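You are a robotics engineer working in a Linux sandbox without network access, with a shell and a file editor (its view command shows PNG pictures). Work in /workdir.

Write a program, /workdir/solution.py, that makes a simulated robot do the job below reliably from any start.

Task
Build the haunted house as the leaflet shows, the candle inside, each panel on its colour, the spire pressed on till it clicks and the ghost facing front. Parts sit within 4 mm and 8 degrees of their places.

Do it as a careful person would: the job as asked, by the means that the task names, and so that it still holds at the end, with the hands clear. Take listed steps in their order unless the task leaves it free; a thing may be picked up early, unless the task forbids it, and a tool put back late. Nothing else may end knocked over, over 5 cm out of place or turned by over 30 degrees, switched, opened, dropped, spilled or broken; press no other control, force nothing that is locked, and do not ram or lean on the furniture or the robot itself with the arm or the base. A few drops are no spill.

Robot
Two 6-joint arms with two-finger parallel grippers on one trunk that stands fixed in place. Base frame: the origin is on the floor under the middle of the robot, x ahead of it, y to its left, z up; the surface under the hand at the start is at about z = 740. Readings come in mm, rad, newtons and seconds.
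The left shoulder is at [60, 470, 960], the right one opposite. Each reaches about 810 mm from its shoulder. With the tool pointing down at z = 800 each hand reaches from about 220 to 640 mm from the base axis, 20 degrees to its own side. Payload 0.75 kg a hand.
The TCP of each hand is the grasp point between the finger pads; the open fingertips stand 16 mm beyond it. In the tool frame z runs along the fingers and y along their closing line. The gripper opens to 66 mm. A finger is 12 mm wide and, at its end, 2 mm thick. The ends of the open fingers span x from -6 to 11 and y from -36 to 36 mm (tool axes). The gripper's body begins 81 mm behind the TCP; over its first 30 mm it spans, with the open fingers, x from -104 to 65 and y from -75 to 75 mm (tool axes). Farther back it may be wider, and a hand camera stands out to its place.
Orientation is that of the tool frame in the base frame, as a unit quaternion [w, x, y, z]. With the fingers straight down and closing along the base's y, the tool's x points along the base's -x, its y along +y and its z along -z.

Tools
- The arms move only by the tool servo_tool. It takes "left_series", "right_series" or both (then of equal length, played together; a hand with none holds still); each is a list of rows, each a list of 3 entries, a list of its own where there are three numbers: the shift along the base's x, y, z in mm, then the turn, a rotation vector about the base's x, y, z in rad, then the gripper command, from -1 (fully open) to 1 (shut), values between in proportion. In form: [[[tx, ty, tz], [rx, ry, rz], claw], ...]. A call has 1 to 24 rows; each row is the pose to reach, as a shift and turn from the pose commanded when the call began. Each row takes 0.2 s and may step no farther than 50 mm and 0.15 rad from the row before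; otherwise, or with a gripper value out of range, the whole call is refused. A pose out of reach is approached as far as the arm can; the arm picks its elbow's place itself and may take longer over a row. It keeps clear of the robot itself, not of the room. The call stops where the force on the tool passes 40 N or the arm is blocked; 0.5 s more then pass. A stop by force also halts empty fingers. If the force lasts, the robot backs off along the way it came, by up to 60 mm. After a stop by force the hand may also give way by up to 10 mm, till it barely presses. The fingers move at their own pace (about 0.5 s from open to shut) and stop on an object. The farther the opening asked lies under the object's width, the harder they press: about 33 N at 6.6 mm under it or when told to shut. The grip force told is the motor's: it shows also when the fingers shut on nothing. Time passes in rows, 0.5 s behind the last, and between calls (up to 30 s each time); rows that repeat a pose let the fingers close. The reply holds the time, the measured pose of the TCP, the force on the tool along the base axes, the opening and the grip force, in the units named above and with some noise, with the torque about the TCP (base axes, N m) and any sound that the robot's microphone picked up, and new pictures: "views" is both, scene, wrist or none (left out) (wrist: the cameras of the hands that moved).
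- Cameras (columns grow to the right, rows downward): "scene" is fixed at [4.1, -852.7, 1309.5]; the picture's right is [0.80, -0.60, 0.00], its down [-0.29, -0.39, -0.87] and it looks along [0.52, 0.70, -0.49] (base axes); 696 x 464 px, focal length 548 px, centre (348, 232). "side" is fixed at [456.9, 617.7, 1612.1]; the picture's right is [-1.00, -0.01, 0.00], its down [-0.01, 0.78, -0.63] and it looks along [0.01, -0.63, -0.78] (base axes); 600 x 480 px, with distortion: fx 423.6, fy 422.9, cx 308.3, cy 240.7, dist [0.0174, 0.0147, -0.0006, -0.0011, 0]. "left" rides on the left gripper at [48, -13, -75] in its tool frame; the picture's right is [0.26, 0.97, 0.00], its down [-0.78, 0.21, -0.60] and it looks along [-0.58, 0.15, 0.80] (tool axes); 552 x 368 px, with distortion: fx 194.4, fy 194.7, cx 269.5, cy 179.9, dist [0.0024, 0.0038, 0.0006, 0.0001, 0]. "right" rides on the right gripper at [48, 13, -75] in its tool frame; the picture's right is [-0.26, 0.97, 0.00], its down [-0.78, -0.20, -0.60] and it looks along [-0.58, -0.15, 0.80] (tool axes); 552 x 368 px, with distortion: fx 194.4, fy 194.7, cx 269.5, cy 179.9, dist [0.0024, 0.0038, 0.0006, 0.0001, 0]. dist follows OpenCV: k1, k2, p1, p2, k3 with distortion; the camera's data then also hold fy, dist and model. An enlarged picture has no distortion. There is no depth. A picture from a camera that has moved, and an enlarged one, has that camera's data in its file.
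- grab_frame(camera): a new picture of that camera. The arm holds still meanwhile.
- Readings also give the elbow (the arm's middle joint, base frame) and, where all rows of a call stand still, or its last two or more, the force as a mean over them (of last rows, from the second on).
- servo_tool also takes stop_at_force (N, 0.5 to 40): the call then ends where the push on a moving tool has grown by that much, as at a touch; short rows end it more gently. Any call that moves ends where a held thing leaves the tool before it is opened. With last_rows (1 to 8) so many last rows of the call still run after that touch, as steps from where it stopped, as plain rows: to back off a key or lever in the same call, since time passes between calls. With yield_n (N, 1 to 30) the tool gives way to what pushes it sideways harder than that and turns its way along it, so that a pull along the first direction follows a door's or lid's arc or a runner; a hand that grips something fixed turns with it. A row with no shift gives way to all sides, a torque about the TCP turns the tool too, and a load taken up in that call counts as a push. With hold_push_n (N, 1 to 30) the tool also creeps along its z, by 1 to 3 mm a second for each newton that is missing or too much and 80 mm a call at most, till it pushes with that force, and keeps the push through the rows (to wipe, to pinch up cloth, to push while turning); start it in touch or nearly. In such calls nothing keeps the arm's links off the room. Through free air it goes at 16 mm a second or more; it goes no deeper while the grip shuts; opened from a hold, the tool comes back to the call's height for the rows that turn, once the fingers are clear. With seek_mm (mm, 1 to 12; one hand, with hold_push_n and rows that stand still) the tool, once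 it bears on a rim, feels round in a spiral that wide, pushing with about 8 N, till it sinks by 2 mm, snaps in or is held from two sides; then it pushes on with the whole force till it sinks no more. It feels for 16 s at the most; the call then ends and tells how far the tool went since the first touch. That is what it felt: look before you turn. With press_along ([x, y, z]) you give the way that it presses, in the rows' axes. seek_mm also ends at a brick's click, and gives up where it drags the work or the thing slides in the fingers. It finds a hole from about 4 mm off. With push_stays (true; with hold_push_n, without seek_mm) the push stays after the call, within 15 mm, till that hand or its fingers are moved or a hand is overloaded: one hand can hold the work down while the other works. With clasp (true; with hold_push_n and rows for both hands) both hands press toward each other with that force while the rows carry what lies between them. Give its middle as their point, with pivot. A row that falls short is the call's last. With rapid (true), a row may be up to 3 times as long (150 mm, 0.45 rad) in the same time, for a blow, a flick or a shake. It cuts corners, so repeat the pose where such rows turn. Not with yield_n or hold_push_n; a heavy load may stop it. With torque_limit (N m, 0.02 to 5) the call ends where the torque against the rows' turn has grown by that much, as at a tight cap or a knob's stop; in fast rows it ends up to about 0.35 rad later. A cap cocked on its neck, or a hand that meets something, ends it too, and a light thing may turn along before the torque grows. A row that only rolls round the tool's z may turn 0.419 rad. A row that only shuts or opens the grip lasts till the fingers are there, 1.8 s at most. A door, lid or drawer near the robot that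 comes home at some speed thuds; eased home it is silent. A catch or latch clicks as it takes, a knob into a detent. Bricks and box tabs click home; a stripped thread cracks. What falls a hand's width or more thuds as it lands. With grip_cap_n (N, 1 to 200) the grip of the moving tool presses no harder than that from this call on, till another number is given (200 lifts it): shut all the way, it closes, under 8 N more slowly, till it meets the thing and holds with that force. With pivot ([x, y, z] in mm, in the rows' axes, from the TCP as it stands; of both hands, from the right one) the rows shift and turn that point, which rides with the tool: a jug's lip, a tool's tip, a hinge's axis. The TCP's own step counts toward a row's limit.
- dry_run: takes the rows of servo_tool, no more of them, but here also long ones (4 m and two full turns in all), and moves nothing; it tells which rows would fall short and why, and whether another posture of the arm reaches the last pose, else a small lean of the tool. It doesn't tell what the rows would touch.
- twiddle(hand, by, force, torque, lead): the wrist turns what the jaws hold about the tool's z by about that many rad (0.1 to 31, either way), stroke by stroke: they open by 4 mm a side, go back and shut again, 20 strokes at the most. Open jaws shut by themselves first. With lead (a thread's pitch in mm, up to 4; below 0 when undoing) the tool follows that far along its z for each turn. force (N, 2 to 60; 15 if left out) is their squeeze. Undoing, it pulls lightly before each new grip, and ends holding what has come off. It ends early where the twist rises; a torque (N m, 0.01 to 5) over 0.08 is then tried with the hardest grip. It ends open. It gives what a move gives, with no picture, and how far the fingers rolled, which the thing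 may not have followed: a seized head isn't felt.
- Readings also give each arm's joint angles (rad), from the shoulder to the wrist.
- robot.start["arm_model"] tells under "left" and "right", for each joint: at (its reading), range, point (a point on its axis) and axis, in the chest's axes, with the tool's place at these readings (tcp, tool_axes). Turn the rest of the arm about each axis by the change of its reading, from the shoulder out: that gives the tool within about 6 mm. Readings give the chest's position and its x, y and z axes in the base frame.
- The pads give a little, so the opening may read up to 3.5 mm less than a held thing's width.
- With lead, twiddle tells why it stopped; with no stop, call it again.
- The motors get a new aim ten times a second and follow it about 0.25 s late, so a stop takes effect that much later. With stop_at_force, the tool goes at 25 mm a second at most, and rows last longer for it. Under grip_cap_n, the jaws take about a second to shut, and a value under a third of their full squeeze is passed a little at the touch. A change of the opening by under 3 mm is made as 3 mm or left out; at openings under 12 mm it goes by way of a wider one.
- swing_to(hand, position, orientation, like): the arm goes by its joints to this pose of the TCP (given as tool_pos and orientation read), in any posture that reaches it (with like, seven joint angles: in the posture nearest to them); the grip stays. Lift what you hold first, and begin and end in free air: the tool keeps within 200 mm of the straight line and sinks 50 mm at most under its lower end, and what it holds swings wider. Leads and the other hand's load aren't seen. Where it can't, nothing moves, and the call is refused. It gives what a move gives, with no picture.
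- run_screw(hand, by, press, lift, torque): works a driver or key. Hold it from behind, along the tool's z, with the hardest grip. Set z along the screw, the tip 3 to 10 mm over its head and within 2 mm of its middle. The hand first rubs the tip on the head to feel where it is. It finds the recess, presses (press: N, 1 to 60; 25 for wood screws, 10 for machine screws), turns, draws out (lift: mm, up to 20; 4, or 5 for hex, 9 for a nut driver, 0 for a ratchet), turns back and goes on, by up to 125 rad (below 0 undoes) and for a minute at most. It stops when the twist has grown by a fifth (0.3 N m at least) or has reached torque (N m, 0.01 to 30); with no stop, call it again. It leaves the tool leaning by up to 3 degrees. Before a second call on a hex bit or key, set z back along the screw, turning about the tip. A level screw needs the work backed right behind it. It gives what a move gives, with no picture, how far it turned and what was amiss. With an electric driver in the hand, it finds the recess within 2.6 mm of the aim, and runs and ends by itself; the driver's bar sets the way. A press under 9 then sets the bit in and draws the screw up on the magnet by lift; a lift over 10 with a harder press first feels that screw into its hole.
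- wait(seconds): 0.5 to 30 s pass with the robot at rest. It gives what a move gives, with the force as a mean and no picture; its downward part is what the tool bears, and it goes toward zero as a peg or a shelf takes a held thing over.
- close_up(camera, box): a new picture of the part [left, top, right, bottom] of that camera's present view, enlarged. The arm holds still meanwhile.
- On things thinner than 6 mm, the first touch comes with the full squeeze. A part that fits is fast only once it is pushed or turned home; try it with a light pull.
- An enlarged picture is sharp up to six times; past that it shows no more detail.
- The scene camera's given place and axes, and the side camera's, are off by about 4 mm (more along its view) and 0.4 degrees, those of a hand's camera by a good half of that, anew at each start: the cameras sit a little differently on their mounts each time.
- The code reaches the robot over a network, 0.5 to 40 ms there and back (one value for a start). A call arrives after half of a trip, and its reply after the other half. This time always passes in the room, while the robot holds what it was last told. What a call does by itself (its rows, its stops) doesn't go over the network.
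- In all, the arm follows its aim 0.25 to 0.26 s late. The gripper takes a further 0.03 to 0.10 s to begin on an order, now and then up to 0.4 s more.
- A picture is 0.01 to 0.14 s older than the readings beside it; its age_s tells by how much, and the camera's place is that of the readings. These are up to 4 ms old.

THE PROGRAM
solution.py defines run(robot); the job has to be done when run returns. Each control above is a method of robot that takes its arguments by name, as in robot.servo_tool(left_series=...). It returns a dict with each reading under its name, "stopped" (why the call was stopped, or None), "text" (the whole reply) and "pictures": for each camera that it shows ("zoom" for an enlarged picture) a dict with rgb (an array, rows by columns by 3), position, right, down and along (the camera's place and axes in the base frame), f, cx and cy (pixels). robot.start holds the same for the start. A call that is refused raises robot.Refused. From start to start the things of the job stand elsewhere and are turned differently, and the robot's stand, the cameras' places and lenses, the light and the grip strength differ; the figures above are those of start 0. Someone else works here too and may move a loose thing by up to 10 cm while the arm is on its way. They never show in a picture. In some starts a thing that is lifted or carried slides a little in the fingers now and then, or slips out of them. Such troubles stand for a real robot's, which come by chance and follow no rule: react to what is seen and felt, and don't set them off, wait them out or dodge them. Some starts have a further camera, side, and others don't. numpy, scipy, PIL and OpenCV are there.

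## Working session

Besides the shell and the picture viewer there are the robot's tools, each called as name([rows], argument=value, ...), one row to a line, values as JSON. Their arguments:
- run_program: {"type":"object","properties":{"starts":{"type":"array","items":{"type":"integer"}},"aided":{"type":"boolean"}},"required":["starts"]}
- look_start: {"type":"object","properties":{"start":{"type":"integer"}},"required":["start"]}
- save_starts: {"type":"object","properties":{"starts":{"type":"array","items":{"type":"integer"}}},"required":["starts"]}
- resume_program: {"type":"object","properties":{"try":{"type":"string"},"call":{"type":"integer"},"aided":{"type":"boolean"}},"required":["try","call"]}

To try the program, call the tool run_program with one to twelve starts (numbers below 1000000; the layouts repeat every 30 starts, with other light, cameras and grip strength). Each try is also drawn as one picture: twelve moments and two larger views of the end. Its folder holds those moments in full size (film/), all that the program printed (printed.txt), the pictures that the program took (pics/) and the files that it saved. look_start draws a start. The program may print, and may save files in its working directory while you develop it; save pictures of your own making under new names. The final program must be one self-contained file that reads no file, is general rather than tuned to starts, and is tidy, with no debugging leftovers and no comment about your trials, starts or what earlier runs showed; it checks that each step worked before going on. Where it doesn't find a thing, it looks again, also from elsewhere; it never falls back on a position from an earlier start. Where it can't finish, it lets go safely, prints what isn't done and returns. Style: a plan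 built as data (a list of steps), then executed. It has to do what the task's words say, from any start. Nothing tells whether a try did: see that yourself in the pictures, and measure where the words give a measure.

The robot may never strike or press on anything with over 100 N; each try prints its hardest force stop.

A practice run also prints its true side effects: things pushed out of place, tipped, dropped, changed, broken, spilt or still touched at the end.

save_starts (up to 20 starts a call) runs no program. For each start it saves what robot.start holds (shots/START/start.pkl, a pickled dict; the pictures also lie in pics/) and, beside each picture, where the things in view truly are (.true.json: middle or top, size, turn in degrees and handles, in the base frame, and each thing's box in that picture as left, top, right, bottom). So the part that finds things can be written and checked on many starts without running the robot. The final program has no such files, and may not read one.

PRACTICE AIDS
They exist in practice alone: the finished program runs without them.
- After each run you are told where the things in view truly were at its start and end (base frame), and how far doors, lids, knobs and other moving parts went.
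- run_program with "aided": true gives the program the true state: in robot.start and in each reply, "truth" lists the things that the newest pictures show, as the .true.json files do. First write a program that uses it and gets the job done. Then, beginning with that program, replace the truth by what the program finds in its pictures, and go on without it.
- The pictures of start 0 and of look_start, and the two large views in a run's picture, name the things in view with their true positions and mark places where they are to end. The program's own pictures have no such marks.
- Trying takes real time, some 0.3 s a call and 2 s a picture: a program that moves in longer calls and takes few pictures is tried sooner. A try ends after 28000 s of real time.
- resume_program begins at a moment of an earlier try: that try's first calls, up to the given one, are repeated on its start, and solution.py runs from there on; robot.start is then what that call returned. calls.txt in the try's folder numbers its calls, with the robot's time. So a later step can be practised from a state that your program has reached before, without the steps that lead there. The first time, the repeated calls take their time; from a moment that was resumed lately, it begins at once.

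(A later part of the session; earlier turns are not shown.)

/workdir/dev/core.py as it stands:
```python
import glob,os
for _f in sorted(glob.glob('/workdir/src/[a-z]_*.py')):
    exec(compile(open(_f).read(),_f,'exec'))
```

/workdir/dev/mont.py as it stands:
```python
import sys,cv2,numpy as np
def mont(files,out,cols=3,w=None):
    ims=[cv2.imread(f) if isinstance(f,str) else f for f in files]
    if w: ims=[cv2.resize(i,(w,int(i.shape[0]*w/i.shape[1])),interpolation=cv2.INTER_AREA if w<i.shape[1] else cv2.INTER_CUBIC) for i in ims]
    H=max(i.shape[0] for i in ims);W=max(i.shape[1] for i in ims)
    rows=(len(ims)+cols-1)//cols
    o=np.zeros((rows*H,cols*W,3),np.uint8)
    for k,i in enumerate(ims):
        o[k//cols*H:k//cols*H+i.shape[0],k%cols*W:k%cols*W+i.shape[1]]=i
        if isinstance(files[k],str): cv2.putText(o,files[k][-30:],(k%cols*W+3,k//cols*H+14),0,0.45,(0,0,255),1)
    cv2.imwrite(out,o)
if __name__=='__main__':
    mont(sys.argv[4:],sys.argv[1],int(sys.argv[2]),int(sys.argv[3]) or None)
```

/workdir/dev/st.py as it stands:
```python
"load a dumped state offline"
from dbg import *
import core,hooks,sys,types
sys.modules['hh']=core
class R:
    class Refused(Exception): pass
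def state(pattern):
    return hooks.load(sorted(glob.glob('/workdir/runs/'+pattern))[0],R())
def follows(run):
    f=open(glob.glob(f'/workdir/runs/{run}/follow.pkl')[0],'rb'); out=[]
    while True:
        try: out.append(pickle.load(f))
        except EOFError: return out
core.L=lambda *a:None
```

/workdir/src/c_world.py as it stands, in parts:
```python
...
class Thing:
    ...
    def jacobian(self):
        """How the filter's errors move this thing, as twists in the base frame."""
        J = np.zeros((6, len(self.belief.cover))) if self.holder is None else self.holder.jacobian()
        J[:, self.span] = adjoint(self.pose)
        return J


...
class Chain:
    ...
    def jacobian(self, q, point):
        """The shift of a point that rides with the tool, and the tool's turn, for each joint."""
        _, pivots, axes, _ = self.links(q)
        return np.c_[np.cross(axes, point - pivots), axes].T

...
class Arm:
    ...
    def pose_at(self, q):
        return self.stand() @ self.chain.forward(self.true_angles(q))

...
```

View /tmp/m.png

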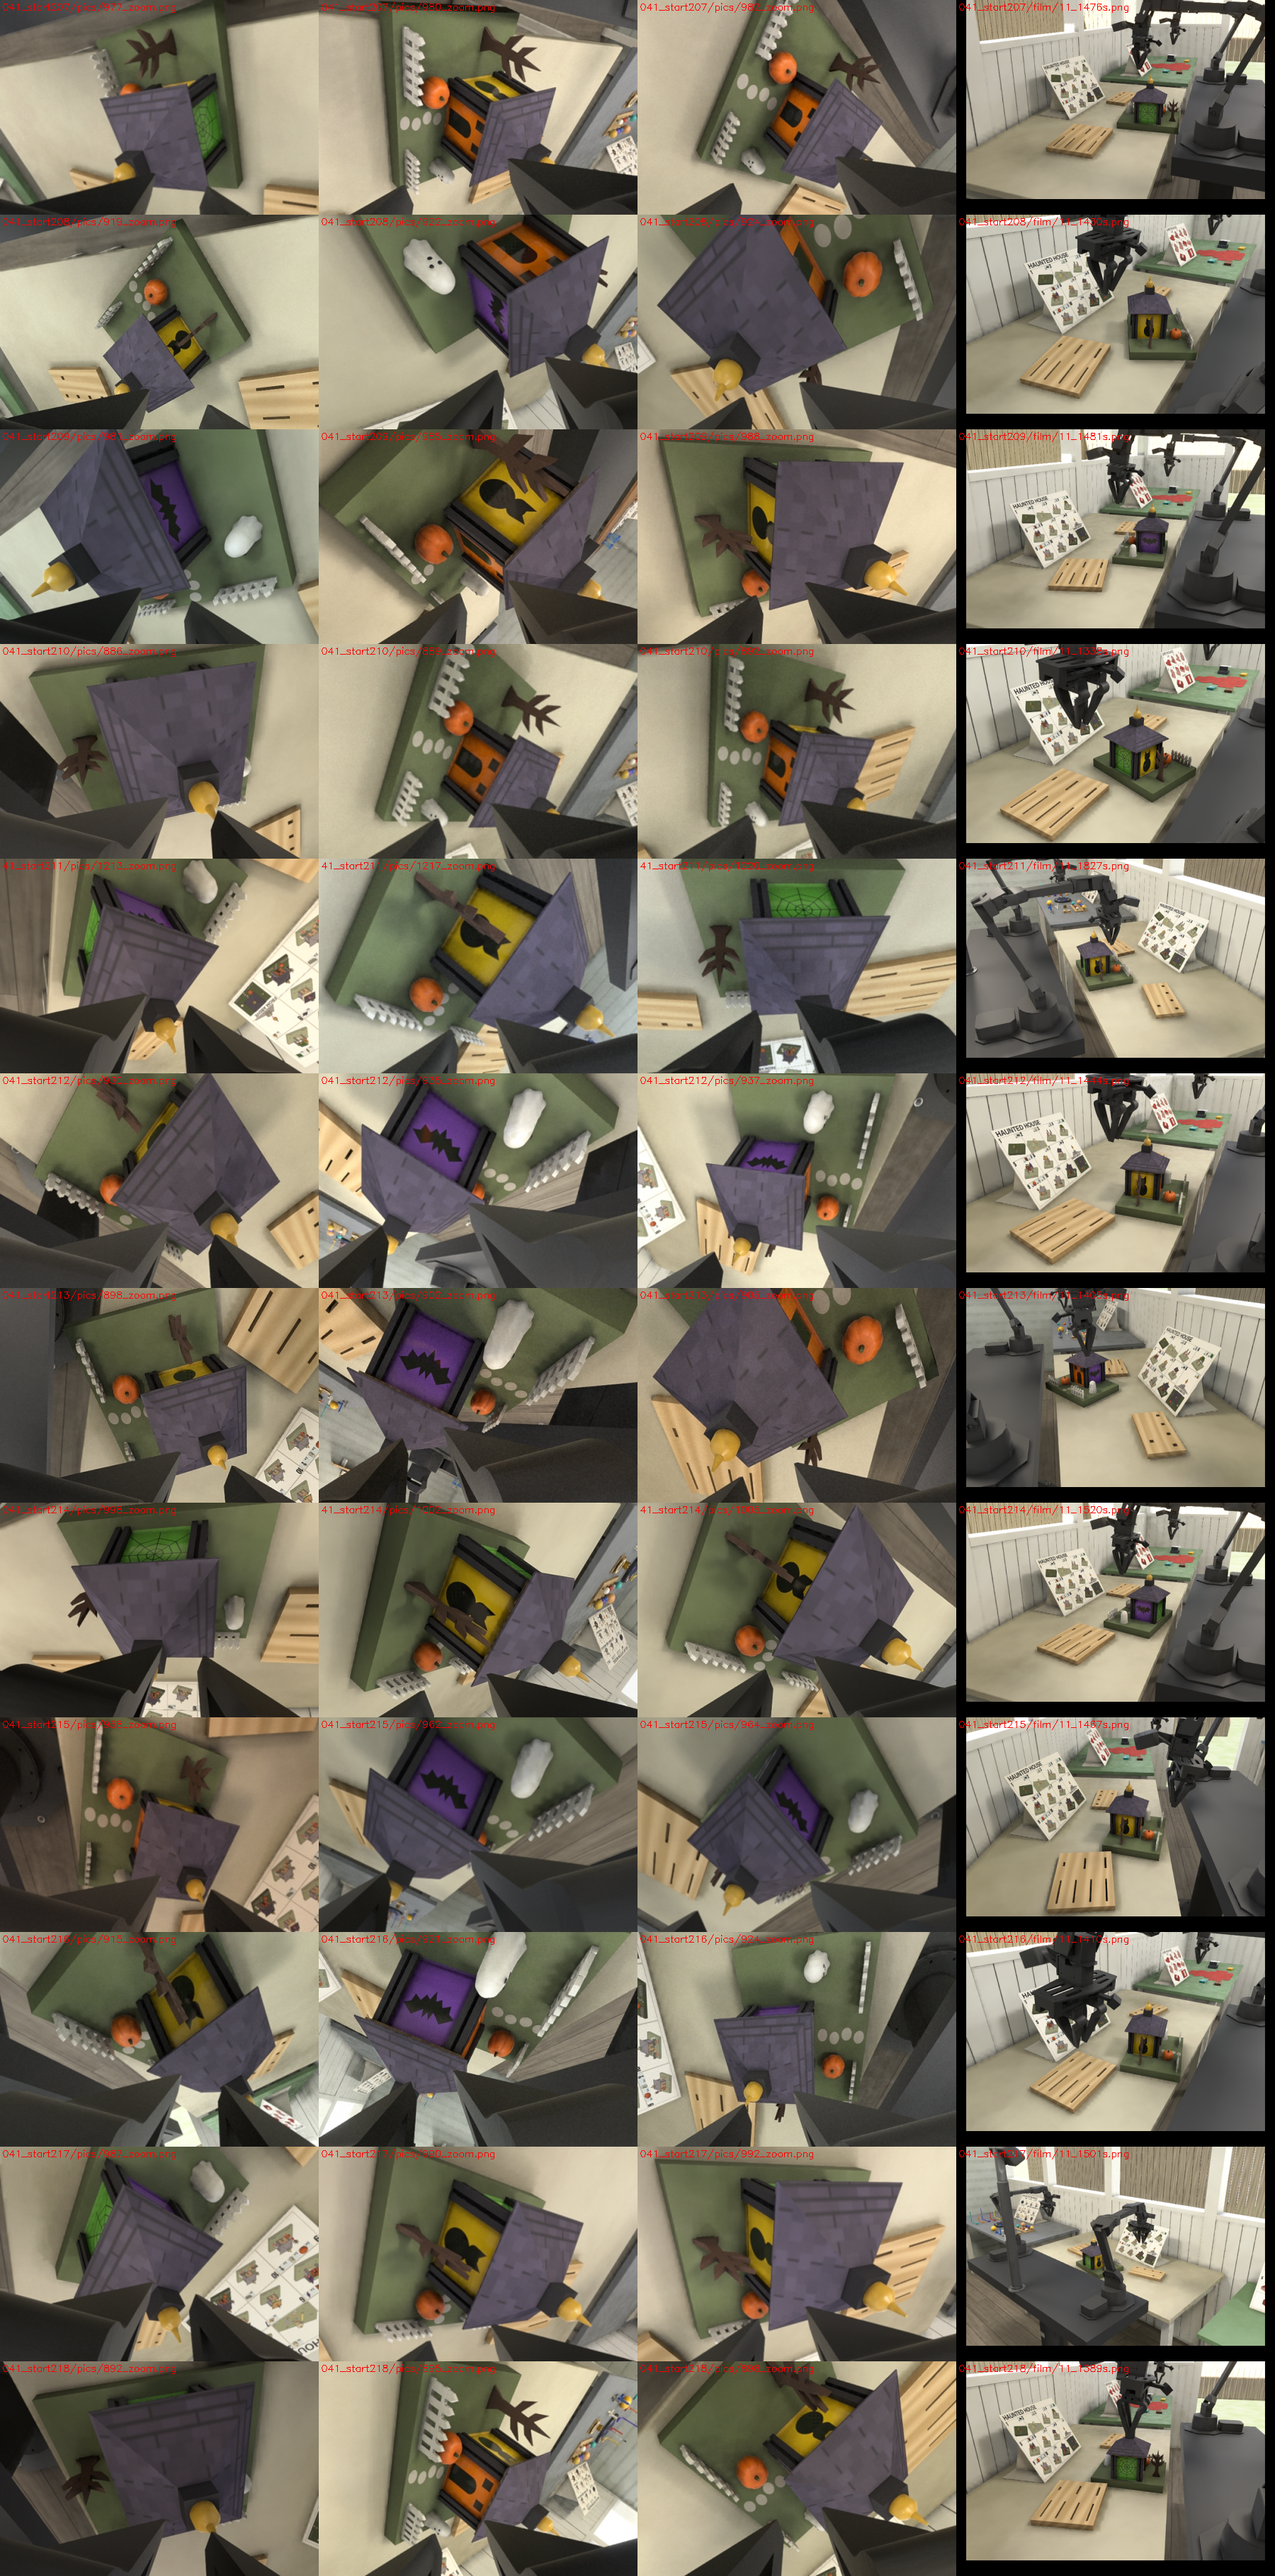

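```bash
cd /workdir/dev; python - <<'EOF'
from st import *
b=state('041_start211/state/*install_tree.pkl'); sc=b.scene; arm=sc.arms[1]
F=[f for f in follows('041_start211') if 1224<=f['t']<=1280 and f['side']=='right']
print(F[0]['q'],F[0]['band']*1e3,F[0]['w'])
print((arm.chain.jacobian(F[3]['q'],arm.pose_at(F[3]['q'])[:3,3])[:3]).round())
for f in F:
    T1,G=arm.pose_at(f['q']),arm.pose_at(f['path'][-1])
    print(round(f['t']),len(f['path']),'miss',(G-T1)[:3,3].round(1),'move',((f['path'][-1]-f['q0'])*1e3).round(),'dq',((f['q']-f['path'][-1])*1e3).round(1),'lag',(f['lag']*1e3).round(1))
EOF
grep -A600 "===== install tree" ../runs/041_start211/log.txt | grep -v " p[0-9]* " | grep -B12 -A3 "is down" | cut -c1-170 | head -40
```

```text
[ 0.31  0.55  2.2   1.75  1.12 -2.74] [[-2.5   3.63 -0.5  -4.94 -9.66 -3.  ]
 [ 2.5  36.12 13.5   0.36 -1.56  2.6 ]] [ 0.    6.21  1.74 -0.24 -0.62 -0.  ]
[[-282. -129. -334.  166.  -68.   -1.]
 [ 310.  -41. -106.   18.   66.    1.]
 [   0. -381. -163.   60.  173.    3.]]
1226 4 miss [-1.5 -1.5 -1.6] move [ -8.  29.  11.  16.  13. -43.] dq [ 2.6 -2.5 -7.4 -4.1 -2.2  6. ] lag [  5.1   1.1  -7.9  -9.  -11.9   8.6]
1227 3 miss [-0.1 -0.8 -0.3] move [ -3.  23.   3.  12.   5. -23.] dq [ 2.3 -1.6 -2.7 -3.5 -3.1  4.6] lag [  4.8   2.1  -3.2  -8.3 -12.8   7.2]
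1229 2 miss [-0.5 -0.4 -0.8] move [ -4.  17.   2.  11.   7. -22.] dq [-0.3  1.4 -1.5  2.6  5.5 -2.1] lag [ 2.2  5.  -2.  -2.2 -4.3  0.5]
1230 2 miss [-3.3 -0.5 -1.5] move [ 0.  9. -1.  1. -4. -6.] dq [-0.1 -2.  -5.   6.9 -2.7 -0. ] lag [ 2.1  1.6  8.5  2.1 -4.4  2.6]
1231 3 miss [-1.3 -0.5 -0.7] move [  0. -59.  12. -22.  -9.  51.] dq [ 0.  -0.1 -5.9 -4.  -0.5  8. ] lag [ 2.2 35.9 -6.4 -3.7 -2.1  5. ]
1232 3 miss [-2.6  0.1 -2.9] move [  0.  16.  11.   4.   6. -23.] dq [-1.2 -7.  -0.8  6.3 -2.   0.5] lag [  0.9  -3.4  -1.3   1.4 -11.7   3.1]
1234 3 miss [-2.  -1.8 -2. ] move [  1.  27.  -3.   1.   5. -18.] dq [ 3.2 -1.9 -6.5  3.1  0.   2.3] lag [ 0.7  1.7  7.  -1.7 -9.7  4.9]
1237 3 miss [-0.  -1.  -1.2] move [ -6.  19.   3.   0.   6. -15.] dq [ 1.4 -0.1 -1.6  1.1  5.  -7.1] lag [ 3.9  3.6 -2.1  1.5 -4.8 -4.5]
1238 2 miss [-2.7 -0.2 -1.2] move [-1. 10. -1.  3. -3. -1.] dq [-1.7  0.1 -5.4  2.9  1.2 -2.1] lag [ 0.8  3.7  8.1 -1.8 -0.5  0.5]
1239 3 miss [-1.4 -0.   1. ] move [  0. -60.  13. -22.  -9.  52.] dq [-0.5  4.7 -2.2  6.6 -0.1 -3.6] lag [ 0.3 40.6 -2.7  6.9 -1.7 -6.6]
1240 2 miss [-0.2 -0.4 -1.8] move [ 2. 11.  4. -4.  1. -7.] dq [ 0.6 -4.3  0.1 -0.   1.  -5.1] lag [-1.9 -0.7 -0.4  0.4 -8.7 -2.5]
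1241 3 miss [-2.3 -0.8 -2.2] move [ -1.  25.  -4.   8.   2. -12.] dq [-0.2 -1.5 -4.4  4.9  3.  -8.9] lag [ 2.3  2.1  9.1  0.1 -6.7 -6.3]
1244 3 miss [-1.8 -0.4 -1.8] move [-2. 17. -0. -5.  1.  0.] dq [-0.9 -0.9 -1.8  6.8  4.4 -5.9] lag [ 1.6  2.7  8.8  7.3 -5.4 -8.9]
1245 2 miss [-1.7 -1.  -2.1] move [ 1. 11. -1. -3. -3. -3.] dq [ 1.  -4.2 -6.1 -4.4 -1.4  2.7] lag [-1.5 -0.5  7.4 -3.8 -3.1  5.3]
1246 3 miss [ 0.1 -1.   0.4] move [  0. -57.  12. -22.  -8.  49.] dq [ 3.5  1.2 -0.3  4.9 -1.8 -2.5] lag [ 2.  37.1 -0.8  5.2 -3.4 -5.5]
1247 2 miss [-0.8 -1.4 -1.7] move [ -5.  16.   4.   4.   5. -12.] dq [ 2.7 -1.8 -3.   3.   1.5 -0.5] lag [ 5.2  1.8 -3.5 -1.8 -8.2  2.1]
1248 3 miss [-1.9 -1.7 -2. ] move [ -3.  22.  -1.   5.   2. -17.] dq [ 1.7 -0.  -8.9 -2.1  3.6  1. ] lag [ 4.2  3.6  4.6 -6.9 -6.2  3.6]
1251 3 miss [-2.  -1.4 -2.6] move [ -4.  15.   6.   6.  -0. -11.] dq [ 1.4 -2.5 -5.3  3.3  3.3  0.4] lag [ 3.9  1.2 -5.8 -1.4 -5.6  3. ]
1252 2 miss [-1.5 -0.6 -0.5] move [-1. 13.  3.  0. -2. -9.] dq [ 0.9  1.  -2.   7.1  0.5 -2.8] lag [ 3.4  4.7 -2.5  5.7 -1.2 -0.2]
1256 5 miss [ -4.5  -2.7 -12.5] move [ -1.  54. -14.  11.   8. -40.] dq [ -0.6 -19.9  -4.8   7.2  21.1   9.8] lag [  1.9 -16.1   8.7   2.7  11.2  12.4]
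1261 5 miss [ -4.4  -2.7 -13.3] move [  1.  23.   4.  -6. -20. -12.] dq [ -0.5 -22.7  -3.4   7.   20.9   7.3] lag [  1.4 -24.1  -5.4  10.1  26.8   9.9]
1265 5 miss [ -4.3  -2.5 -12.7] move [  0.  23.   3.  -7. -21.  -7.] dq [  0.1 -22.9  -1.4   9.8  17.8   2.6] lag [  1.5 -29.6  -4.9  15.2  31.4   5.2]
1269 4 miss [ -4.4  -2.5 -11.9] move [ -0.  23.   1. -10. -18.  -3.] dq [  1.1 -23.   -1.3  10.3  13.   -3.8] lag [  2.6 -36.6  -6.9  18.8  36.8  -1.2]
1271 5 miss [-0.9  0.1  0.8] move [  0. -81.  19. -28. -14.  67.] dq [ 0.1  3.2  1.4 10.5 -0.3 -8.8] lag [  2.6  39.3   0.9  10.9  -1.9 -11.8]
1272 3 miss [-1.1 -0.9 -0.5] move [ -3.  -3.  11. -29. -13.  26.] dq [ 0.7  2.3 -5.2  0.2  2.4 -2.6] lag [ 3.2 38.1 -5.7  0.6  0.8 -5.6]
1273 2 miss [-0.5 -0.3 -0.5] move [ -1.  18.   1.   7.   1. -15.] dq [ 0.   0.5 -1.2  1.7  2.1  0.5] lag [ 2.5  4.1 -1.7 -3.1 -7.7  3.1]
1276 2 miss [-3.  -1.6 -1.8] move [ -5.  33.  -6.  11.  23. -35.] dq [ 2.2 -1.7 -9.9 -0.6 -2.6  3.5] lag [  4.7   2.    3.6  -5.3 -12.4   6.1]
1276 2 miss [-1.7 -1.6 -0.9] move [ -2.  12.   7.   4.   4. -12.] dq [ 1.9  3.1 -7.4  2.5  4.4 -1.7] lag [ 4.4  6.8 -7.9 -2.1 -5.5  0.9]
1279 5 miss [ -4.4  -2.5 -12.3] move [  0.  53. -13.  15.   3. -37.] dq [ -1.7 -17.2  -6.2   4.5  25.    6.8] lag [  0.8 -13.4   7.3  -0.   15.1   9.4]
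1548 route tree inf 14.0 [('left', array([ 368., -182.,  772.]), array([ 0.,  0., 52.]))]
1549 route tree inf 6.0 [('left', array([ 368., -182.,  772.]), array([ 0.,  0., 52.]))]
1549 route tree 4.2 14.0 [('right', array([ 311.,   -9., 1078.]), array([-0.,  1., 28.])), ('left', array([640., 159., 760.]), array([ 0.,  0., 75.]))]
1572 stops [np.float64(110.0), 40.0]
1590 reach miss [0.2 1.  0.4] [-0.   0.2  0.1]
1591 grip 5.1 [ 0.2  0.   0.4 -0.  -0.2 -0. ]
1614 miss 16 [ -1.   -0.8 -14.8] [-0.2  0.  -0.1]
1616 miss 10 [ 2.6 -0.8 -7.8] [-0.2 -0.2  0.2]
1617 miss 6 [ 1.5  0.3 -5.1] [-0.1 -0.2  0.1]
1618 miss 3 [-0.7 -0.2 -3.8] [-0.2  0.2 -0. ]
1620    at 0 left [ 3.6 -0.1 11.1] [-9.2  2.7  8.4]
1621    at 0 left [ 0.5 -0.1 -0.2] [-1.   1.1  7.1]
1622 is down [-0.1  2.5  0.3  1.7  0.6 -0.3]
1629 route tree 5.1 14.0 [('left', array([ 353.,   17., 1062.]), array([ 0.,  0., 52.])), ('right', array([ 368., -182.,  772.]), array([-11.,   0.,  84.]))]
1633 stops [np.float64(110.0), np.float64(57.5), 40.0]
1642 reach miss [ 0.1 -0.8  0.6] [-0.1  0.  -0.3]
--
1669 reach miss [0.5 1.4 0. ] [-0.1 -0.   0.1]
1671 grip 4.9 [ 0.5  0.   0.  -0.   0.1 -0. ]
1695 miss 16 [ -1.8   1.  -17.5] [0.2 0.3 0.2]
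1697 miss 10 [ -2.4   0.2 -11.4] [0.4 0.5 0.1]
1698 miss 6 [-0.2 -0.5 -7.6] [-0.1 -0.   0.2]
1699 miss 3 [-1.7  0.2 -3.3] [0.  0.1 0.1]
1702 miss 16 [  0.3  -1.  -17.3] [-0.2 -0.  -0. ]
1705 miss 10 [ -0.3  -1.4 -11.3] [ 0.1  0.3 -0.3]
1706 miss 6 [ 0.1  0.3 -5.9] [ 0.3 -0.2 -0.1]
1707 miss 3 [-0.4 -0.2 -3.6] [ 0.2 -0.1 -0.1]
1709    at 0 left [1.7 0.6 2.3] [0.6 0.9 2.2]
1712    at 0 left [1.1 0.4 0.1] [ 1.4 -1.4  8.7]
1712 is down [ 1.1  0.1  0.1 -0.5  0.1 -0.5]
1719 PLACED tree [-0.3  0.2 -0.1  0.1 -0.1 -0.8]
1719 ===== install fence 1 1028 cpu 114
1719 route fence 1 5.5 14.0 [('left', array([ 349.,   -4., 1098.]), array([-28.,   0.,  23.])), ('right', array([ 504., -162.,  772.]), array([-14.,   0.,  23.]))]
--
1749 stops [np.float64(110.0), 40.0]
1761 reach miss [-0.2  1.  -0.8] [ 0.2 -0.2 -0. ]
1763 grip 4.9 [-0.2  0.  -0.8  0.  -0.3 -0. ]
1792 TROUBLE the fence 1 has slid in the fingers
1792 route fence 1 0.4 14.0 [('right', array([ 504., -163.,  772.]), array([-6.,  0., 22.]))]
1801 miss 16 [  1.   -0.9 -15.2] [ 0.3 -0.2 -0.1]
```

```bash
cd /workdir; python - <<'EOF'
import glob,re,numpy as np
np.set_printoptions(precision=2,suppress=True)
seqs=[]
for f in glob.glob('runs/03[2347]_*/log.txt')+glob.glob('runs/041_*/log.txt'):
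    cur=[];tr=[]
    for l in open(f):
        m=re.match(r'\s*\d+ miss (\d+) \[([^\]]*)\]',l)
        if m:
            v=np.array(m.group(2).split(),float); tr.append(v[:2])
            if m.group(1)=='16': tr=[v[:2]]
            if m.group(1)=='3' and len(tr)==4: cur.append(np.array(tr))
        elif ' at ' in l or 'TROUBLE' in l or 'route' in l:
            if cur: seqs.append(cur)
            cur=[]
print(len(seqs),np.bincount([len(s) for s in seqs]))
A=np.array([s[0] for s in seqs]).transpose(0,2,1).reshape(-1,4); A=A[(np.abs(A)<6).all(1)]
print('sd',A.std(0)); c=np.linalg.lstsq(A[:,:3],A[:,3],rcond=None)[0]; print('in-try coef',c,'resid',(A[:,3]-A[:,:3]@c).std())
for k in (1,2,3):
    X=[];y=[]
    for s in seqs:
        if len(s)>k:
            raw=[];aim=np.zeros(2)
            for t in s[:k+1]:
                raw.append(t+aim); aim=np.clip(t[3]/5,-1,1)
            raw=np.array(raw)
            for d in (0,1): X.append([raw[:k,:3,d].mean(),raw[:k,3,d].mean(),raw[k,:3,d].mean()]); y.append(raw[k,3,d])
    X,y=np.array(X),np.array(y); ok=(np.abs(X)<6).all(1); X,y=X[ok],y[ok]
    c=np.linalg.lstsq(X,y,rcond=None)[0]; c2=np.linalg.lstsq(X[:,:2],y,rcond=None)[0]
    print(k,len(y),'sd',y.std().round(2),c,(y-X@c).std().round(2),c2,(y-X[:,:2]@c2).std().round(2))
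EOF
```

```text
936 [  0 661 207  48  11   9]
sd [0.92 1.01 0.86 0.79]
in-try coef [0.13 0.12 0.26] resid 0.705649983311698
1 550 sd 0.93 [0.17 0.04 0.47] 0.77 [0.4  0.12] 0.82
2 136 sd 1.18 [0.5  0.16 0.27] 0.8 [0.68 0.22] 0.82
3 40 sd 1.31 [-0.34  0.26  0.83] 1.13 [0.64 0.06] 1.22
```

```bash
cd /workdir; grep -n "line(" src/*.py | cut -c1-150; python - <<'EOF'
import glob,re,collections
C=collections.Counter(); T=collections.Counter()
for f in glob.glob('runs/03[34]_*/log.txt')+glob.glob('runs/041_*/log.txt'):
    name=None; state=None
    for l in open(f):
        if '=====' in l: name=l.split()[3]+(' panel' if 'panel' in l else ''); name='panel' if 'panel' in name else name
        if '    at ' in l: state='desc'
        elif 'is down' in l: C[name,'ok']+=1; state=None
        elif state and (' miss 16' in l or 'TROUBLE' in l): C[name,'fail']+=1; state=None
        if 'TROUBLE' in l: T[re.sub(r'(yellow|green|orange|purple) | \d','',l.split('TROUBLE')[1].strip())]+=1
for n in sorted({k[0] for k in C}): print(n,C[n,'ok'],C[n,'fail'])
for k,v in T.most_common(): print(v,k)
EOF
grep -A200 "===== install ghost" runs/041_start217/log.txt | cut -c1-150 | grep -v "miss \|  at " | head -120
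```

```text
src/c_world.py:350:    def line(self, goal, step, start=None):
src/c_world.py:365:        path = self.line(goal, step)
src/d_see.py:79:    def outline(self, parts, T, scenery, spacing=4.0, most=700):
src/d_see.py:159:        edges = self.outline(parts, T, scenery)
src/d_see.py:168:                edges = self.outline(parts, T @ from_twist(x), scenery)
src/f_move.py:10:def joint_line(start, goal, step):
src/f_move.py:66:            for q in joint_line(a, b, 20):
src/f_move.py:103:                path = [q for a, b in zip(corners, corners[1:]) for q in joint_line(a, b, 21)]
src/i_handle.py:160:            path = arm.line(backed(arm.pose, distance), 8)
base 9 0
candle 36 0
ceiling 35 0
fence 70 6
ghost 57 0
panel 142 0
post 144 1
pumpkin 48 1
roof 35 1
spire 35 0
tree 37 11
4 the fence has slid in the fingers
4 the pumpkin is not where it was
3 the panel is not where it was
3 the panel has slid in the fingers
3 the fence is not where it was
3 the spire is not where it was
3 the tree does not go in
3 the tree is not where it was
2 the ghost is not where it was
2 the candle is not where it was
2 the post has slid in the fingers
2 the tree has slid in the fingers
2 the ghost does not show in the hand
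2 the roof has slid in the fingers
2 the roof slipped out
1 the pumpkin has slid in the fingers
1 the panel slipped out
1 the post is not where it was
1 the pumpkin slipped out
 953 ===== install ghost 587 cpu 78
 957   p194 r ghost sh 0.96 n 60 su 1 [ 0.3 -0.8 -0.5  0.1  0.   0.3]
 957   p194 r ghost sh 0.97 n 109 su 0 [ 0.   0.2  0.   0.6 -0.2 -0. ]
 961 route ghost 6.4 14.0 [('right', array([ 275., -180.,  752.]), array([ 0., -0., 33.])), ('left', array([467., 107., 772.]), array([ 1.,  0., 33.])
 966 stops [np.float64(110.0), 40.0]
 970   p195 r post rack sh 0.98 n 208 su 0 [ 0.2  0.1  0.1  0.  -0.  -0.2]
 970   p195 r ghost sh 0.85 n 73 su 0 [ 0.2  0.   0.1 -0.4  0.  -0. ]
 970   p195 r ghost sh 0.85 n 73 su 0 [ 0.2 -0.   0.2 -0.5 -0.   0. ]
 970   p195 r ghost sh 0.87 n 76 su 0 [ 0.2 -0.   0.3 -0.6 -0.   0. ]
 972   p196 r post rack sh 0.97 n 158 su 0 [-0.3 -0.2 -0.2 -0.   0.  -0. ]
 972   p196 r ghost sh 0.92 n 95 su 1 [-0.1 -0.   0.3 -0.3  0.2 -0.2]
 974   p197 r post rack sh 0.99 n 142 su 0 [ 0.1  0.1  0.1 -0.  -0.  -0. ]
 974   p197 r ghost sh 0.97 n 97 su 0 [-0.1 -0.   0.2 -0.1  0.  -0.1]
 977 grip 26.7 [ 0.1 -0.   0.8  0.   0.1  0. ]
 979 lifted [ 0.1  0.  29.5] [-0.4 -0.2 -2.7]
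 979   p198 r ghost sh 0.93 n 57 su 0 [ 0.3 -0.3  0.8 -0.2  0.1  0. ]
 993   p199 l ghost sh 0.45 n 47 su 1 [ 1.  -0.2 -0.7 -0.9 -0.3  0.1]
 993   p199 l ghost sh 0.48 n 45 su 0 [ 1.2 -1.  -1.  -1.5 -0.5  0.3]
 993   p199 l ghost sh 0.50 n 47 su 0 [ 1.2 -1.  -0.9 -1.6 -0.5  0.7]
 994   p200 r ghost sh 0.71 n 47 su 0 [-0.  -0.   0.   0.3  0.1  0.1]
 994   p200 r ghost sh 0.67 n 50 su 0 [-0.1  0.   0.1  0.4  0.2  0. ]
 994   p200 r ghost sh 0.71 n 52 su 0 [-0.2 -0.2  0.7  1.   0.4  0.2]
 997   p201 l ghost sh 0.35 n 31 su 1 [ 0.7  0.  -0.8 -0.9 -0.3 -0. ]
 997   p201 l ghost sh 0.36 n 34 su 0 [ 1.1 -1.  -0.7 -2.6 -0.9 -0.1]
 997   p201 l ghost sh 0.39 n 34 su 0 [ 1.1 -0.9 -0.4 -3.3 -1.2 -0.1]
 998   p202 r ghost sh 0.49 n 39 su 0 [-0.1  0.1 -0.   0.2  0.2  0.1]
 998   p202 r ghost sh 0.52 n 40 su 0 [-0.2 -0.1  0.   0.1  0.2 -0.2]
 998   p202 r ghost sh 0.70 n 41 su 1 [-0.   0.8 -3.7 -1.6  1.1  0.6]
 998 TROUBLE the ghost does not show in the hand
 998 route ghost 6.3 14.0 [('right', array([ 275., -180.,  752.]), array([ 0., -0., 33.])), ('left', array([467., 108., 772.]), array([ 1.,  0., 33.])
1008   p203 l ghost sh 0.20 n 15 su 0 [ 0.5  0.8 -0.4  0.3  0.  -0.1]
1008   p203 l ghost sh 0.26 n 17 su 0 [ 0.3  1.6  0.2  1.8  0.5 -0.3]
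1008   p203 l ghost sh 0.23 n 19 su 0 [ 0.4  1.6  0.3  1.5  0.3 -0.5]
1008   p204 r ghost sh 0.54 n 42 su 0 [-0.1  0.1 -0.   0.   0.1  0. ]
1008   p204 r ghost sh 0.44 n 35 su 0 [-0.2 -0.   0.1  0.2  0.3 -0. ]
1008   p204 r ghost sh 0.46 n 35 su 0 [-0.1 -0.1  0.4  0.5  0.3  0.2]
1008 TROUBLE the ghost does not show in the hand
1009 route ghost 6.3 14.0 [('right', array([ 275., -180.,  752.]), array([ 0., -0., 33.])), ('left', array([467., 108., 772.]), array([ 1.,  0., 33.])
1016   p205 l ghost sh 0.82 n 44 su 1 [ 0.9 -0.9 -0.7 -1.7 -0.6 -0.1]
1016   p205 l ghost sh 0.82 n 44 su 0 [ 0.9 -2.1 -1.3 -2.2 -0.7  0. ]
1016   p205 l ghost sh 0.79 n 46 su 0 [ 0.9 -2.7 -1.6 -2.  -0.8 -0.3]
1016   p206 r ghost sh 0.66 n 45 su 0 [-0.2  0.6  0.2  0.7  0.2 -0. ]
1019   p207 l ghost sh 0.74 n 36 su 0 [ 0.1 -0.4  0.3 -0.6 -0.3 -0. ]
1019   p207 l ghost sh 0.74 n 38 su 0 [ 0.2 -1.4  0.4 -2.2 -0.5 -0. ]
1019   p207 l ghost sh 0.74 n 37 su 0 [ 0.2 -1.5  0.5 -2.6 -0.5 -0.1]
1020   p208 r ghost sh 0.49 n 39 su 0 [-0.2  0.4 -0.1  0.7  0.3  0.1]
1024   p209 l ghost sh 0.81 n 56 su 1 [ 0.4 -0.9 -0.5 -1.2 -0.2  0.2]
1024   p209 l ghost sh 0.80 n 52 su 0 [ 0.5 -1.2 -0.7 -1.3 -0.3  0.2]
1024   p209 l ghost sh 0.80 n 51 su 0 [ 0.5 -1.1 -0.5 -1.6 -0.3  0.8]
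1024 is down [ 0.7 -0.4  0.2 -0.9 -0.4 -0.1]
1028   p210 l ghost sh 0.77 n 63 su 1 [ 1.3  0.5 -0.  -0.5  0.4  0.2]
1028   p210 l ghost sh 0.70 n 59 su 0 [ 1.3  0.5  0.3 -1.4  0.5 -0.3]
1028   p210 l ghost sh 0.67 n 62 su 0 [ 1.2  1.   0.9 -2.4  0.5 -0.5]
1029   p211 r ghost sh 0.83 n 83 su 1 [ 0.1  0.9  0.9  0.2 -0.1 -0.4]
1030 route ghost 1.3 14.0 [('left', array([467., 107., 772.]), array([ 1.,  0., 33.]))]
1034 stops [np.float64(110.0), 40.0]
1039   p212 l ghost sh 0.99 n 88 su 2 [ 0.4  1.3  0.4  0.5 -0.   0.2]
1040   p213 l ghost sh 0.86 n 72 su 0 [ 0.4  0.1  0.4  0.1 -0.   0.2]
1042   p214 l ghost sh 0.87 n 70 su 1 [-0.1  0.2  0.6 -0.  -0.   0. ]
1045 grip 27.1 [-0.4  0.  -0.6 -0.  -0.1 -0. ]
1047 lifted [ 0.  -1.7 31.7] [ 0.3 -1.3 -2.2]
1048   p215 l ghost sh 0.94 n 35 su 0 [ 0.3 -0.5  0.3 -0.4 -0.1 -0. ]
1063   p216 r base sh 0.99 n 248 su 1 [-0.2  0.6  0.1 -0.1 -0.1 -0.2]
1063   p216 r ghost sh 0.59 n 70 su 1 [-0.1  1.5 -0.6  1.5  0.2  0.3]
1063   p216 r ghost sh 0.66 n 73 su 0 [-0.5  2.8 -0.7  3.4  0.8  0.4]
1064   p216 r ghost sh 0.66 n 71 su 0 [-0.5  3.  -0.6  3.9  0.9  0.4]
1064   p217 l base sh 0.96 n 149 su 1 [ 0.7  0.7 -0.1  0.  -0.1  0. ]
1064   p217 l ghost sh 0.80 n 28 su 0 [-0.  -0.2  0.3 -0.   0.   0.1]
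1068   p218 r base sh 0.97 n 218 su 0 [ 0.1  0.1  0.  -0.1 -0.  -0.1]
1068   p218 r ghost sh 0.75 n 77 su 1 [ 0.3  0.9 -0.8  0.6  0.1  0.1]
1068   p218 r ghost sh 0.77 n 75 su 1 [-0.3  2.7 -0.8  3.6  1.   0. ]
1068   p218 r ghost sh 0.79 n 80 su 0 [-0.2  2.4 -0.7  3.6  1.   0.3]
1069   p219 l base sh 0.98 n 161 su 0 [ 0.4  0.   0.   0.  -0.   0.1]
1069   p219 l ghost sh 0.78 n 28 su 0 [-0.1 -0.4  0.3 -0.2 -0.1  0.1]
1076   p220 r ghost sh 0.81 n 83 su 1 [ 0.1  0.8 -0.2  0.8  0.3 -0.2]
1076   p220 r ghost sh 0.85 n 81 su 1 [-0.2  2.1 -0.4  4.9  1.3 -0.2]
1076   p220 r ghost sh 0.85 n 104 su 0 [-0.6  3.2 -0.4  5.6  1.7 -0.6]
1076 is down [ 0.1 -0.9  0.8  0.3  0.2 -0.3]
1080   p221 r base sh 0.98 n 186 su 1 [-0.1  0.5  0.  -0.  -0.1 -0.1]
1080   p221 r ghost sh 0.88 n 95 su 1 [-0.3 -0.9 -0.3  0.5  0.1 -0.8]
1081   p222 l base sh 0.78 n 169 su 1 [ 0.6 -0.1  0.4 -0.   0.   0.2]
1081   p222 l base sh 0.78 n 167 su 0 [ 0.6 -0.2  0.3 -0.   0.   0.2]
1081   p222 l ghost sh 0.94 n 83 su 1 [ 0.1  0.6  0.2  0.2 -0.2  0.1]
1081 PLACED ghost [ 0.3  0.1  0.5 -0.5  0.1  0.6]
1081 ===== install tree 671 cpu 92
1081 route tree 6.1 14.0 [('left', array([ 318.,   -2., 1071.]), array([ 0.,  0., 75.])), ('right', array([367., -93., 772.]), array([ 0.,  0., 30.]))
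1082 stops [np.float64(110.0), 40.0]
1089   p223 l panel rack sh 1.00 n 90 su 1 [-0.3 -0.7  0.3 -0.   0.1  0.1]
1089   p223 l tree sh 0.98 n 79 su 0 [ 0.1 -0.   0.   0.1 -0.1  0.5]
1092   p224 l panel rack sh 1.00 n 75 su 0 [-0.3 -0.4  0.1 -0.   0.1 -0. ]
1092   p224 l tree sh 0.97 n 115 su 0 [ 0.1 -0.4 -0.  -0.   0.1  0.4]
1093   p225 l panel rack sh 1.00 n 66 su 1 [-0.4  0.3 -0.2  0.   0.1 -0. ]
1093   p225 l tree sh 0.99 n 124 su 0 [ 0.1 -0.1 -0.1 -0.1  0.   0.1]
1096 grip 5.1 [ 0.2 -0.  -0.1  0.  -0.   0. ]
1098 lifted [ 0.4 -0.4 29.8] [-1.7  0.4 -2.7]
1099   p226 l tree sh 0.97 n 71 su 1 [ 0.4 -1.8  0.6 -0.8 -0.2  0.9]
1118   p227 r tree sh 0.99 n 169 su 0 [-0.5  1.   1.   0.5  0.5 -0.5]
1119 stops [np.float64(110.0), 40.0]
1131   p228 r tree sh 0.84 n 78 su 11 [-0.9 -0.5  3.1 -0.2 -0.1 -0.5]
1134   p229 r tree sh 0.84 n 99 su 6 [-0.7  0.   1.5  0.1 -0.2 -0.1]
1136   p230 r tree sh 0.92 n 117 su 2 [-0.3  0.2  0.7 -0.1 -0.1 -0.2]
1140 grip 4.8 [-1.4 -0.   0.6  0.  -0.3 -0. ]
1144   p231 r tree sh 0.95 n 52 su 0 [-0.3  0.3  0.4  0.1  0.  -0.2]
1160   p232 l base sh 0.95 n 163 su 0 [ 0.1 -0.3 -0.2  0.  -0.   0.1]
1160   p232 l tree sh 0.96 n 99 su 1 [ 0.4  0.5  0.5 -0.8  0.5  0.1]
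1161   p233 r base sh 0.99 n 84 su 0 [ 0.2 -0.2  0.  -0.   0.   0.1]
1161   p233 r tree sh 0.39 n 23 su 0 [-0.  -0.1 -0.4 -0.   0.  -0. ]
1164   p234 l base sh 0.98 n 159 su 0 [ 0.1 -0.3 -0.1 -0.  -0.  -0. ]
1164   p234 l tree sh 0.97 n 124 su 0 [ 0.2 -0.2 -0.  -0.1  0.1 -0.1]
1165   p235 r base sh 0.99 n 115 su 0 [ 0.2 -0.1  0.1 -0.   0.1  0. ]
1165   p235 r tree sh 0.50 n 26 su 1 [ 0.  -0.1 -0.7  0.   0.1 -0.1]
1184   p236 l base sh 0.96 n 153 su 0 [ 0.1 -0.2 -0.1 -0.  -0.1 -0. ]
1184   p236 l tree sh 0.96 n 126 su 1 [-0.  -1.1 -0.  -2.3  0.5 -0. ]
1185   p237 r base sh 0.99 n 117 su 0 [ 0.2 -0.   0.1  0.   0.1  0. ]
1185   p237 r tree sh 0.50 n 28 su 1 [-0.  -0.  -0.7  0.   0.1 -0.1]
1196   p238 l tree sh 0.92 n 158 su 2 [ 0.1 -1.5 -0.4 -2.9  0.5 -0.1]
1196 is down [-0.   0.1  0.7 -2.4  0.5  0.1]
1201   p239 l base sh 0.91 n 114 su 0 [-0.3  0.2  0.  -0.  -0.   0.1]
1201   p239 l tree sh 0.88 n 163 su 18 [ 1.2 -1.2  1.   6.1 -0.6 -0.2]
1202   p240 r base sh 0.97 n 162 su 0 [ 0.1  0.2 -0.1  0.   0.1  0. ]
```

```bash
cd /workdir; python dev/mont.py /tmp/m.png 3 600 $(for n in 199 201 202 203 204 208; do echo runs/041_start217/fit/$n.jpg; done); grep -A200 "===== install tree" runs/041_start217/log.txt | cut -c1-150 | grep -v "miss \|  at \| base " | sed -n '24,80p'
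```

```text
1184   p236 l tree sh 0.96 n 126 su 1 [-0.  -1.1 -0.  -2.3  0.5 -0. ]
1185   p237 r tree sh 0.50 n 28 su 1 [-0.  -0.  -0.7  0.   0.1 -0.1]
1196   p238 l tree sh 0.92 n 158 su 2 [ 0.1 -1.5 -0.4 -2.9  0.5 -0.1]
1196 is down [-0.   0.1  0.7 -2.4  0.5  0.1]
1201   p239 l tree sh 0.88 n 163 su 18 [ 1.2 -1.2  1.   6.1 -0.6 -0.2]
1202   p240 r tree sh 0.53 n 44 su 3 [-1.1  0.1  1.6 -0.1 -0.3 -0.3]
1203 route tree 0.1 14.0 [('right', array([368., -94., 772.]), array([ 0.,  0., 75.]))]
1203 stops [np.float64(110.0), 40.0]
1208   p241 r tree sh 0.33 n 32 su 2 [-0.8  0.7  1.  -0.1 -0.3 -0.2]
1208   p241 r tree sh 0.29 n 29 su 0 [-0.7  1.1  0.3 -0.2 -0.3 -0.3]
1208   p241 r tree sh 0.32 n 29 su 0 [-0.7  1.9  0.1  0.2 -0.2 -0.5]
1208 TROUBLE the tree is not where it was
1226   p243 r tree sh 0.92 n 162 su 1 [-1.7  0.9  0.9  0.3 -0.6 -0.3]
1227 route tree 0.4 14.0 [('right', array([368., -94., 772.]), array([ 0.,  0., 52.]))]
1227 stops [np.float64(110.0), np.float64(75.0), 40.0]
1230   p244 r tree sh 0.48 n 53 su 1 [ 0.1  0.4  0.6 -0.1  0.3  0.2]
1230   p244 r tree sh 0.46 n 52 su 0 [ 0.3  0.5  0.2 -0.3  0.4 -0.2]
1230   p244 r tree sh 0.47 n 53 su 0 [ 0.4  0.6  0.1 -0.4  0.4 -0.3]
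1230 TROUBLE the tree is not where it was
1242   p246 r tree sh 0.93 n 110 su 0 [-0.   0.5  0.   0.1  0.4  1. ]
1243 route tree 0.5 14.0 [('right', array([368., -93., 772.]), array([-11.,   0.,  84.]))]
1243 stops [np.float64(110.0), 40.0]
1246   p247 r tree sh 0.54 n 53 su 0 [-0.1  0.4  0.1 -0.   0.1 -0.3]
1246   p247 r tree sh 0.53 n 53 su 0 [-0.   0.4  0.1 -0.1  0.2 -0.9]
1246   p247 r tree sh 0.54 n 50 su 0 [ 0.   0.4  0.1 -0.1  0.2 -1.2]
1246 TROUBLE the tree is not where it was
1258   p249 r tree sh 0.91 n 106 su 0 [-0.1  0.4  0.2 -0.1 -0.1  0.2]
1259 route tree 0.6 14.0 [('right', array([368., -94., 772.]), array([ 0.,  0., 75.]))]
1260 stops [np.float64(110.0), np.float64(57.5), 40.0]
1263   p250 r tree sh 0.58 n 55 su 1 [-0.   0.2  0.2  0.   0.2 -0.5]
1263   p250 r tree sh 0.58 n 53 su 1 [-0.1  0.2  0.1 -0.   0.3 -1.2]
1263   p250 r tree sh 0.57 n 53 su 0 [-0.1  0.2  0.1 -0.   0.4 -1.3]
1265   p251 r tree sh 0.63 n 60 su 0 [-0.1  0.1  0.1  0.   0.2 -0.3]
1265   p251 r tree sh 0.65 n 60 su 0 [-0.2  0.1  0.1 -0.   0.3 -0.5]
1265   p251 r tree sh 0.65 n 58 su 0 [-0.2  0.   0.2 -0.   0.3 -0.6]
1266   p252 r tree sh 0.67 n 75 su 0 [ 0.   0.   0.  -0.   0.1 -0.3]
1266   p252 r tree sh 0.67 n 74 su 0 [ 0.   0.   0.  -0.   0.1 -0.5]
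1266   p252 r tree sh 0.67 n 74 su 0 [ 0.  -0.   0.  -0.   0.1 -0.6]
1268   p253 r tree sh 0.65 n 62 su 0 [ 0.  -0.1  0.1 -0.   0.  -0.2]
1268   p253 r tree sh 0.66 n 63 su 0 [ 0.  -0.1  0.1 -0.   0.  -0.2]
1268   p253 r tree sh 0.66 n 63 su 0 [ 0.  -0.1  0.1 -0.1  0.1 -0.3]
1273 grip 5.1 [ 1.5 -0.   1.2  0.   0.4  0. ]
1277 lifted [-1.8  0.2 28.6] [-0.3 -0.1 -2.6]
1277   p254 r tree sh 0.87 n 34 su 0 [-0.3 -0.4  0.  -0.3  0.2 -0.2]
1289   p255 l tree sh 0.96 n 143 su 1 [ 0.7  0.4  0.9  0.5 -0.1  0.5]
1290   p256 r tree sh 0.85 n 34 su 0 [-0.1 -0.1 -0.2 -0.  -0.  -0.2]
1293   p257 l tree sh 0.85 n 110 su 0 [-0.2 -0.2 -0.1 -0.   0.1  0.4]
1294   p258 r tree sh 0.82 n 29 su 0 [-0.1 -0.1 -0.2 -0.  -0.1 -0.2]
1301   p259 l tree sh 0.88 n 93 su 0 [-0.2 -0.4  0.  -0.3  0.2  0.3]
1301 is down [ 0.1  0.1  0.8 -0.1  0.1  0.3]
1306   p260 l tree sh 0.91 n 168 su 0 [ 0.6 -0.2 -0.7  0.1  0.3 -0. ]
1307   p261 r tree sh 0.76 n 78 su 1 [-0.1  0.2  0.6 -0.2 -0.2 -0.2]
1307 PLACED tree [-0.2 -0.  -0.  -0.  -0.2  0.2]
1307 ===== install fence 1 804 cpu 106
1308 route fence 1 5.6 14.0 [('left', array([ 331., -114., 1048.]), array([-28.,   0.,  23.])), ('right', array([505., -93., 772.]), array([-14.,   0.
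1311 stops [np.float64(110.0), 40.0]
1317   p262 l panel rack sh 0.95 n 195 su 1 [ 0.6 -0.9  0.1  0.   0.1 -0. ]
```

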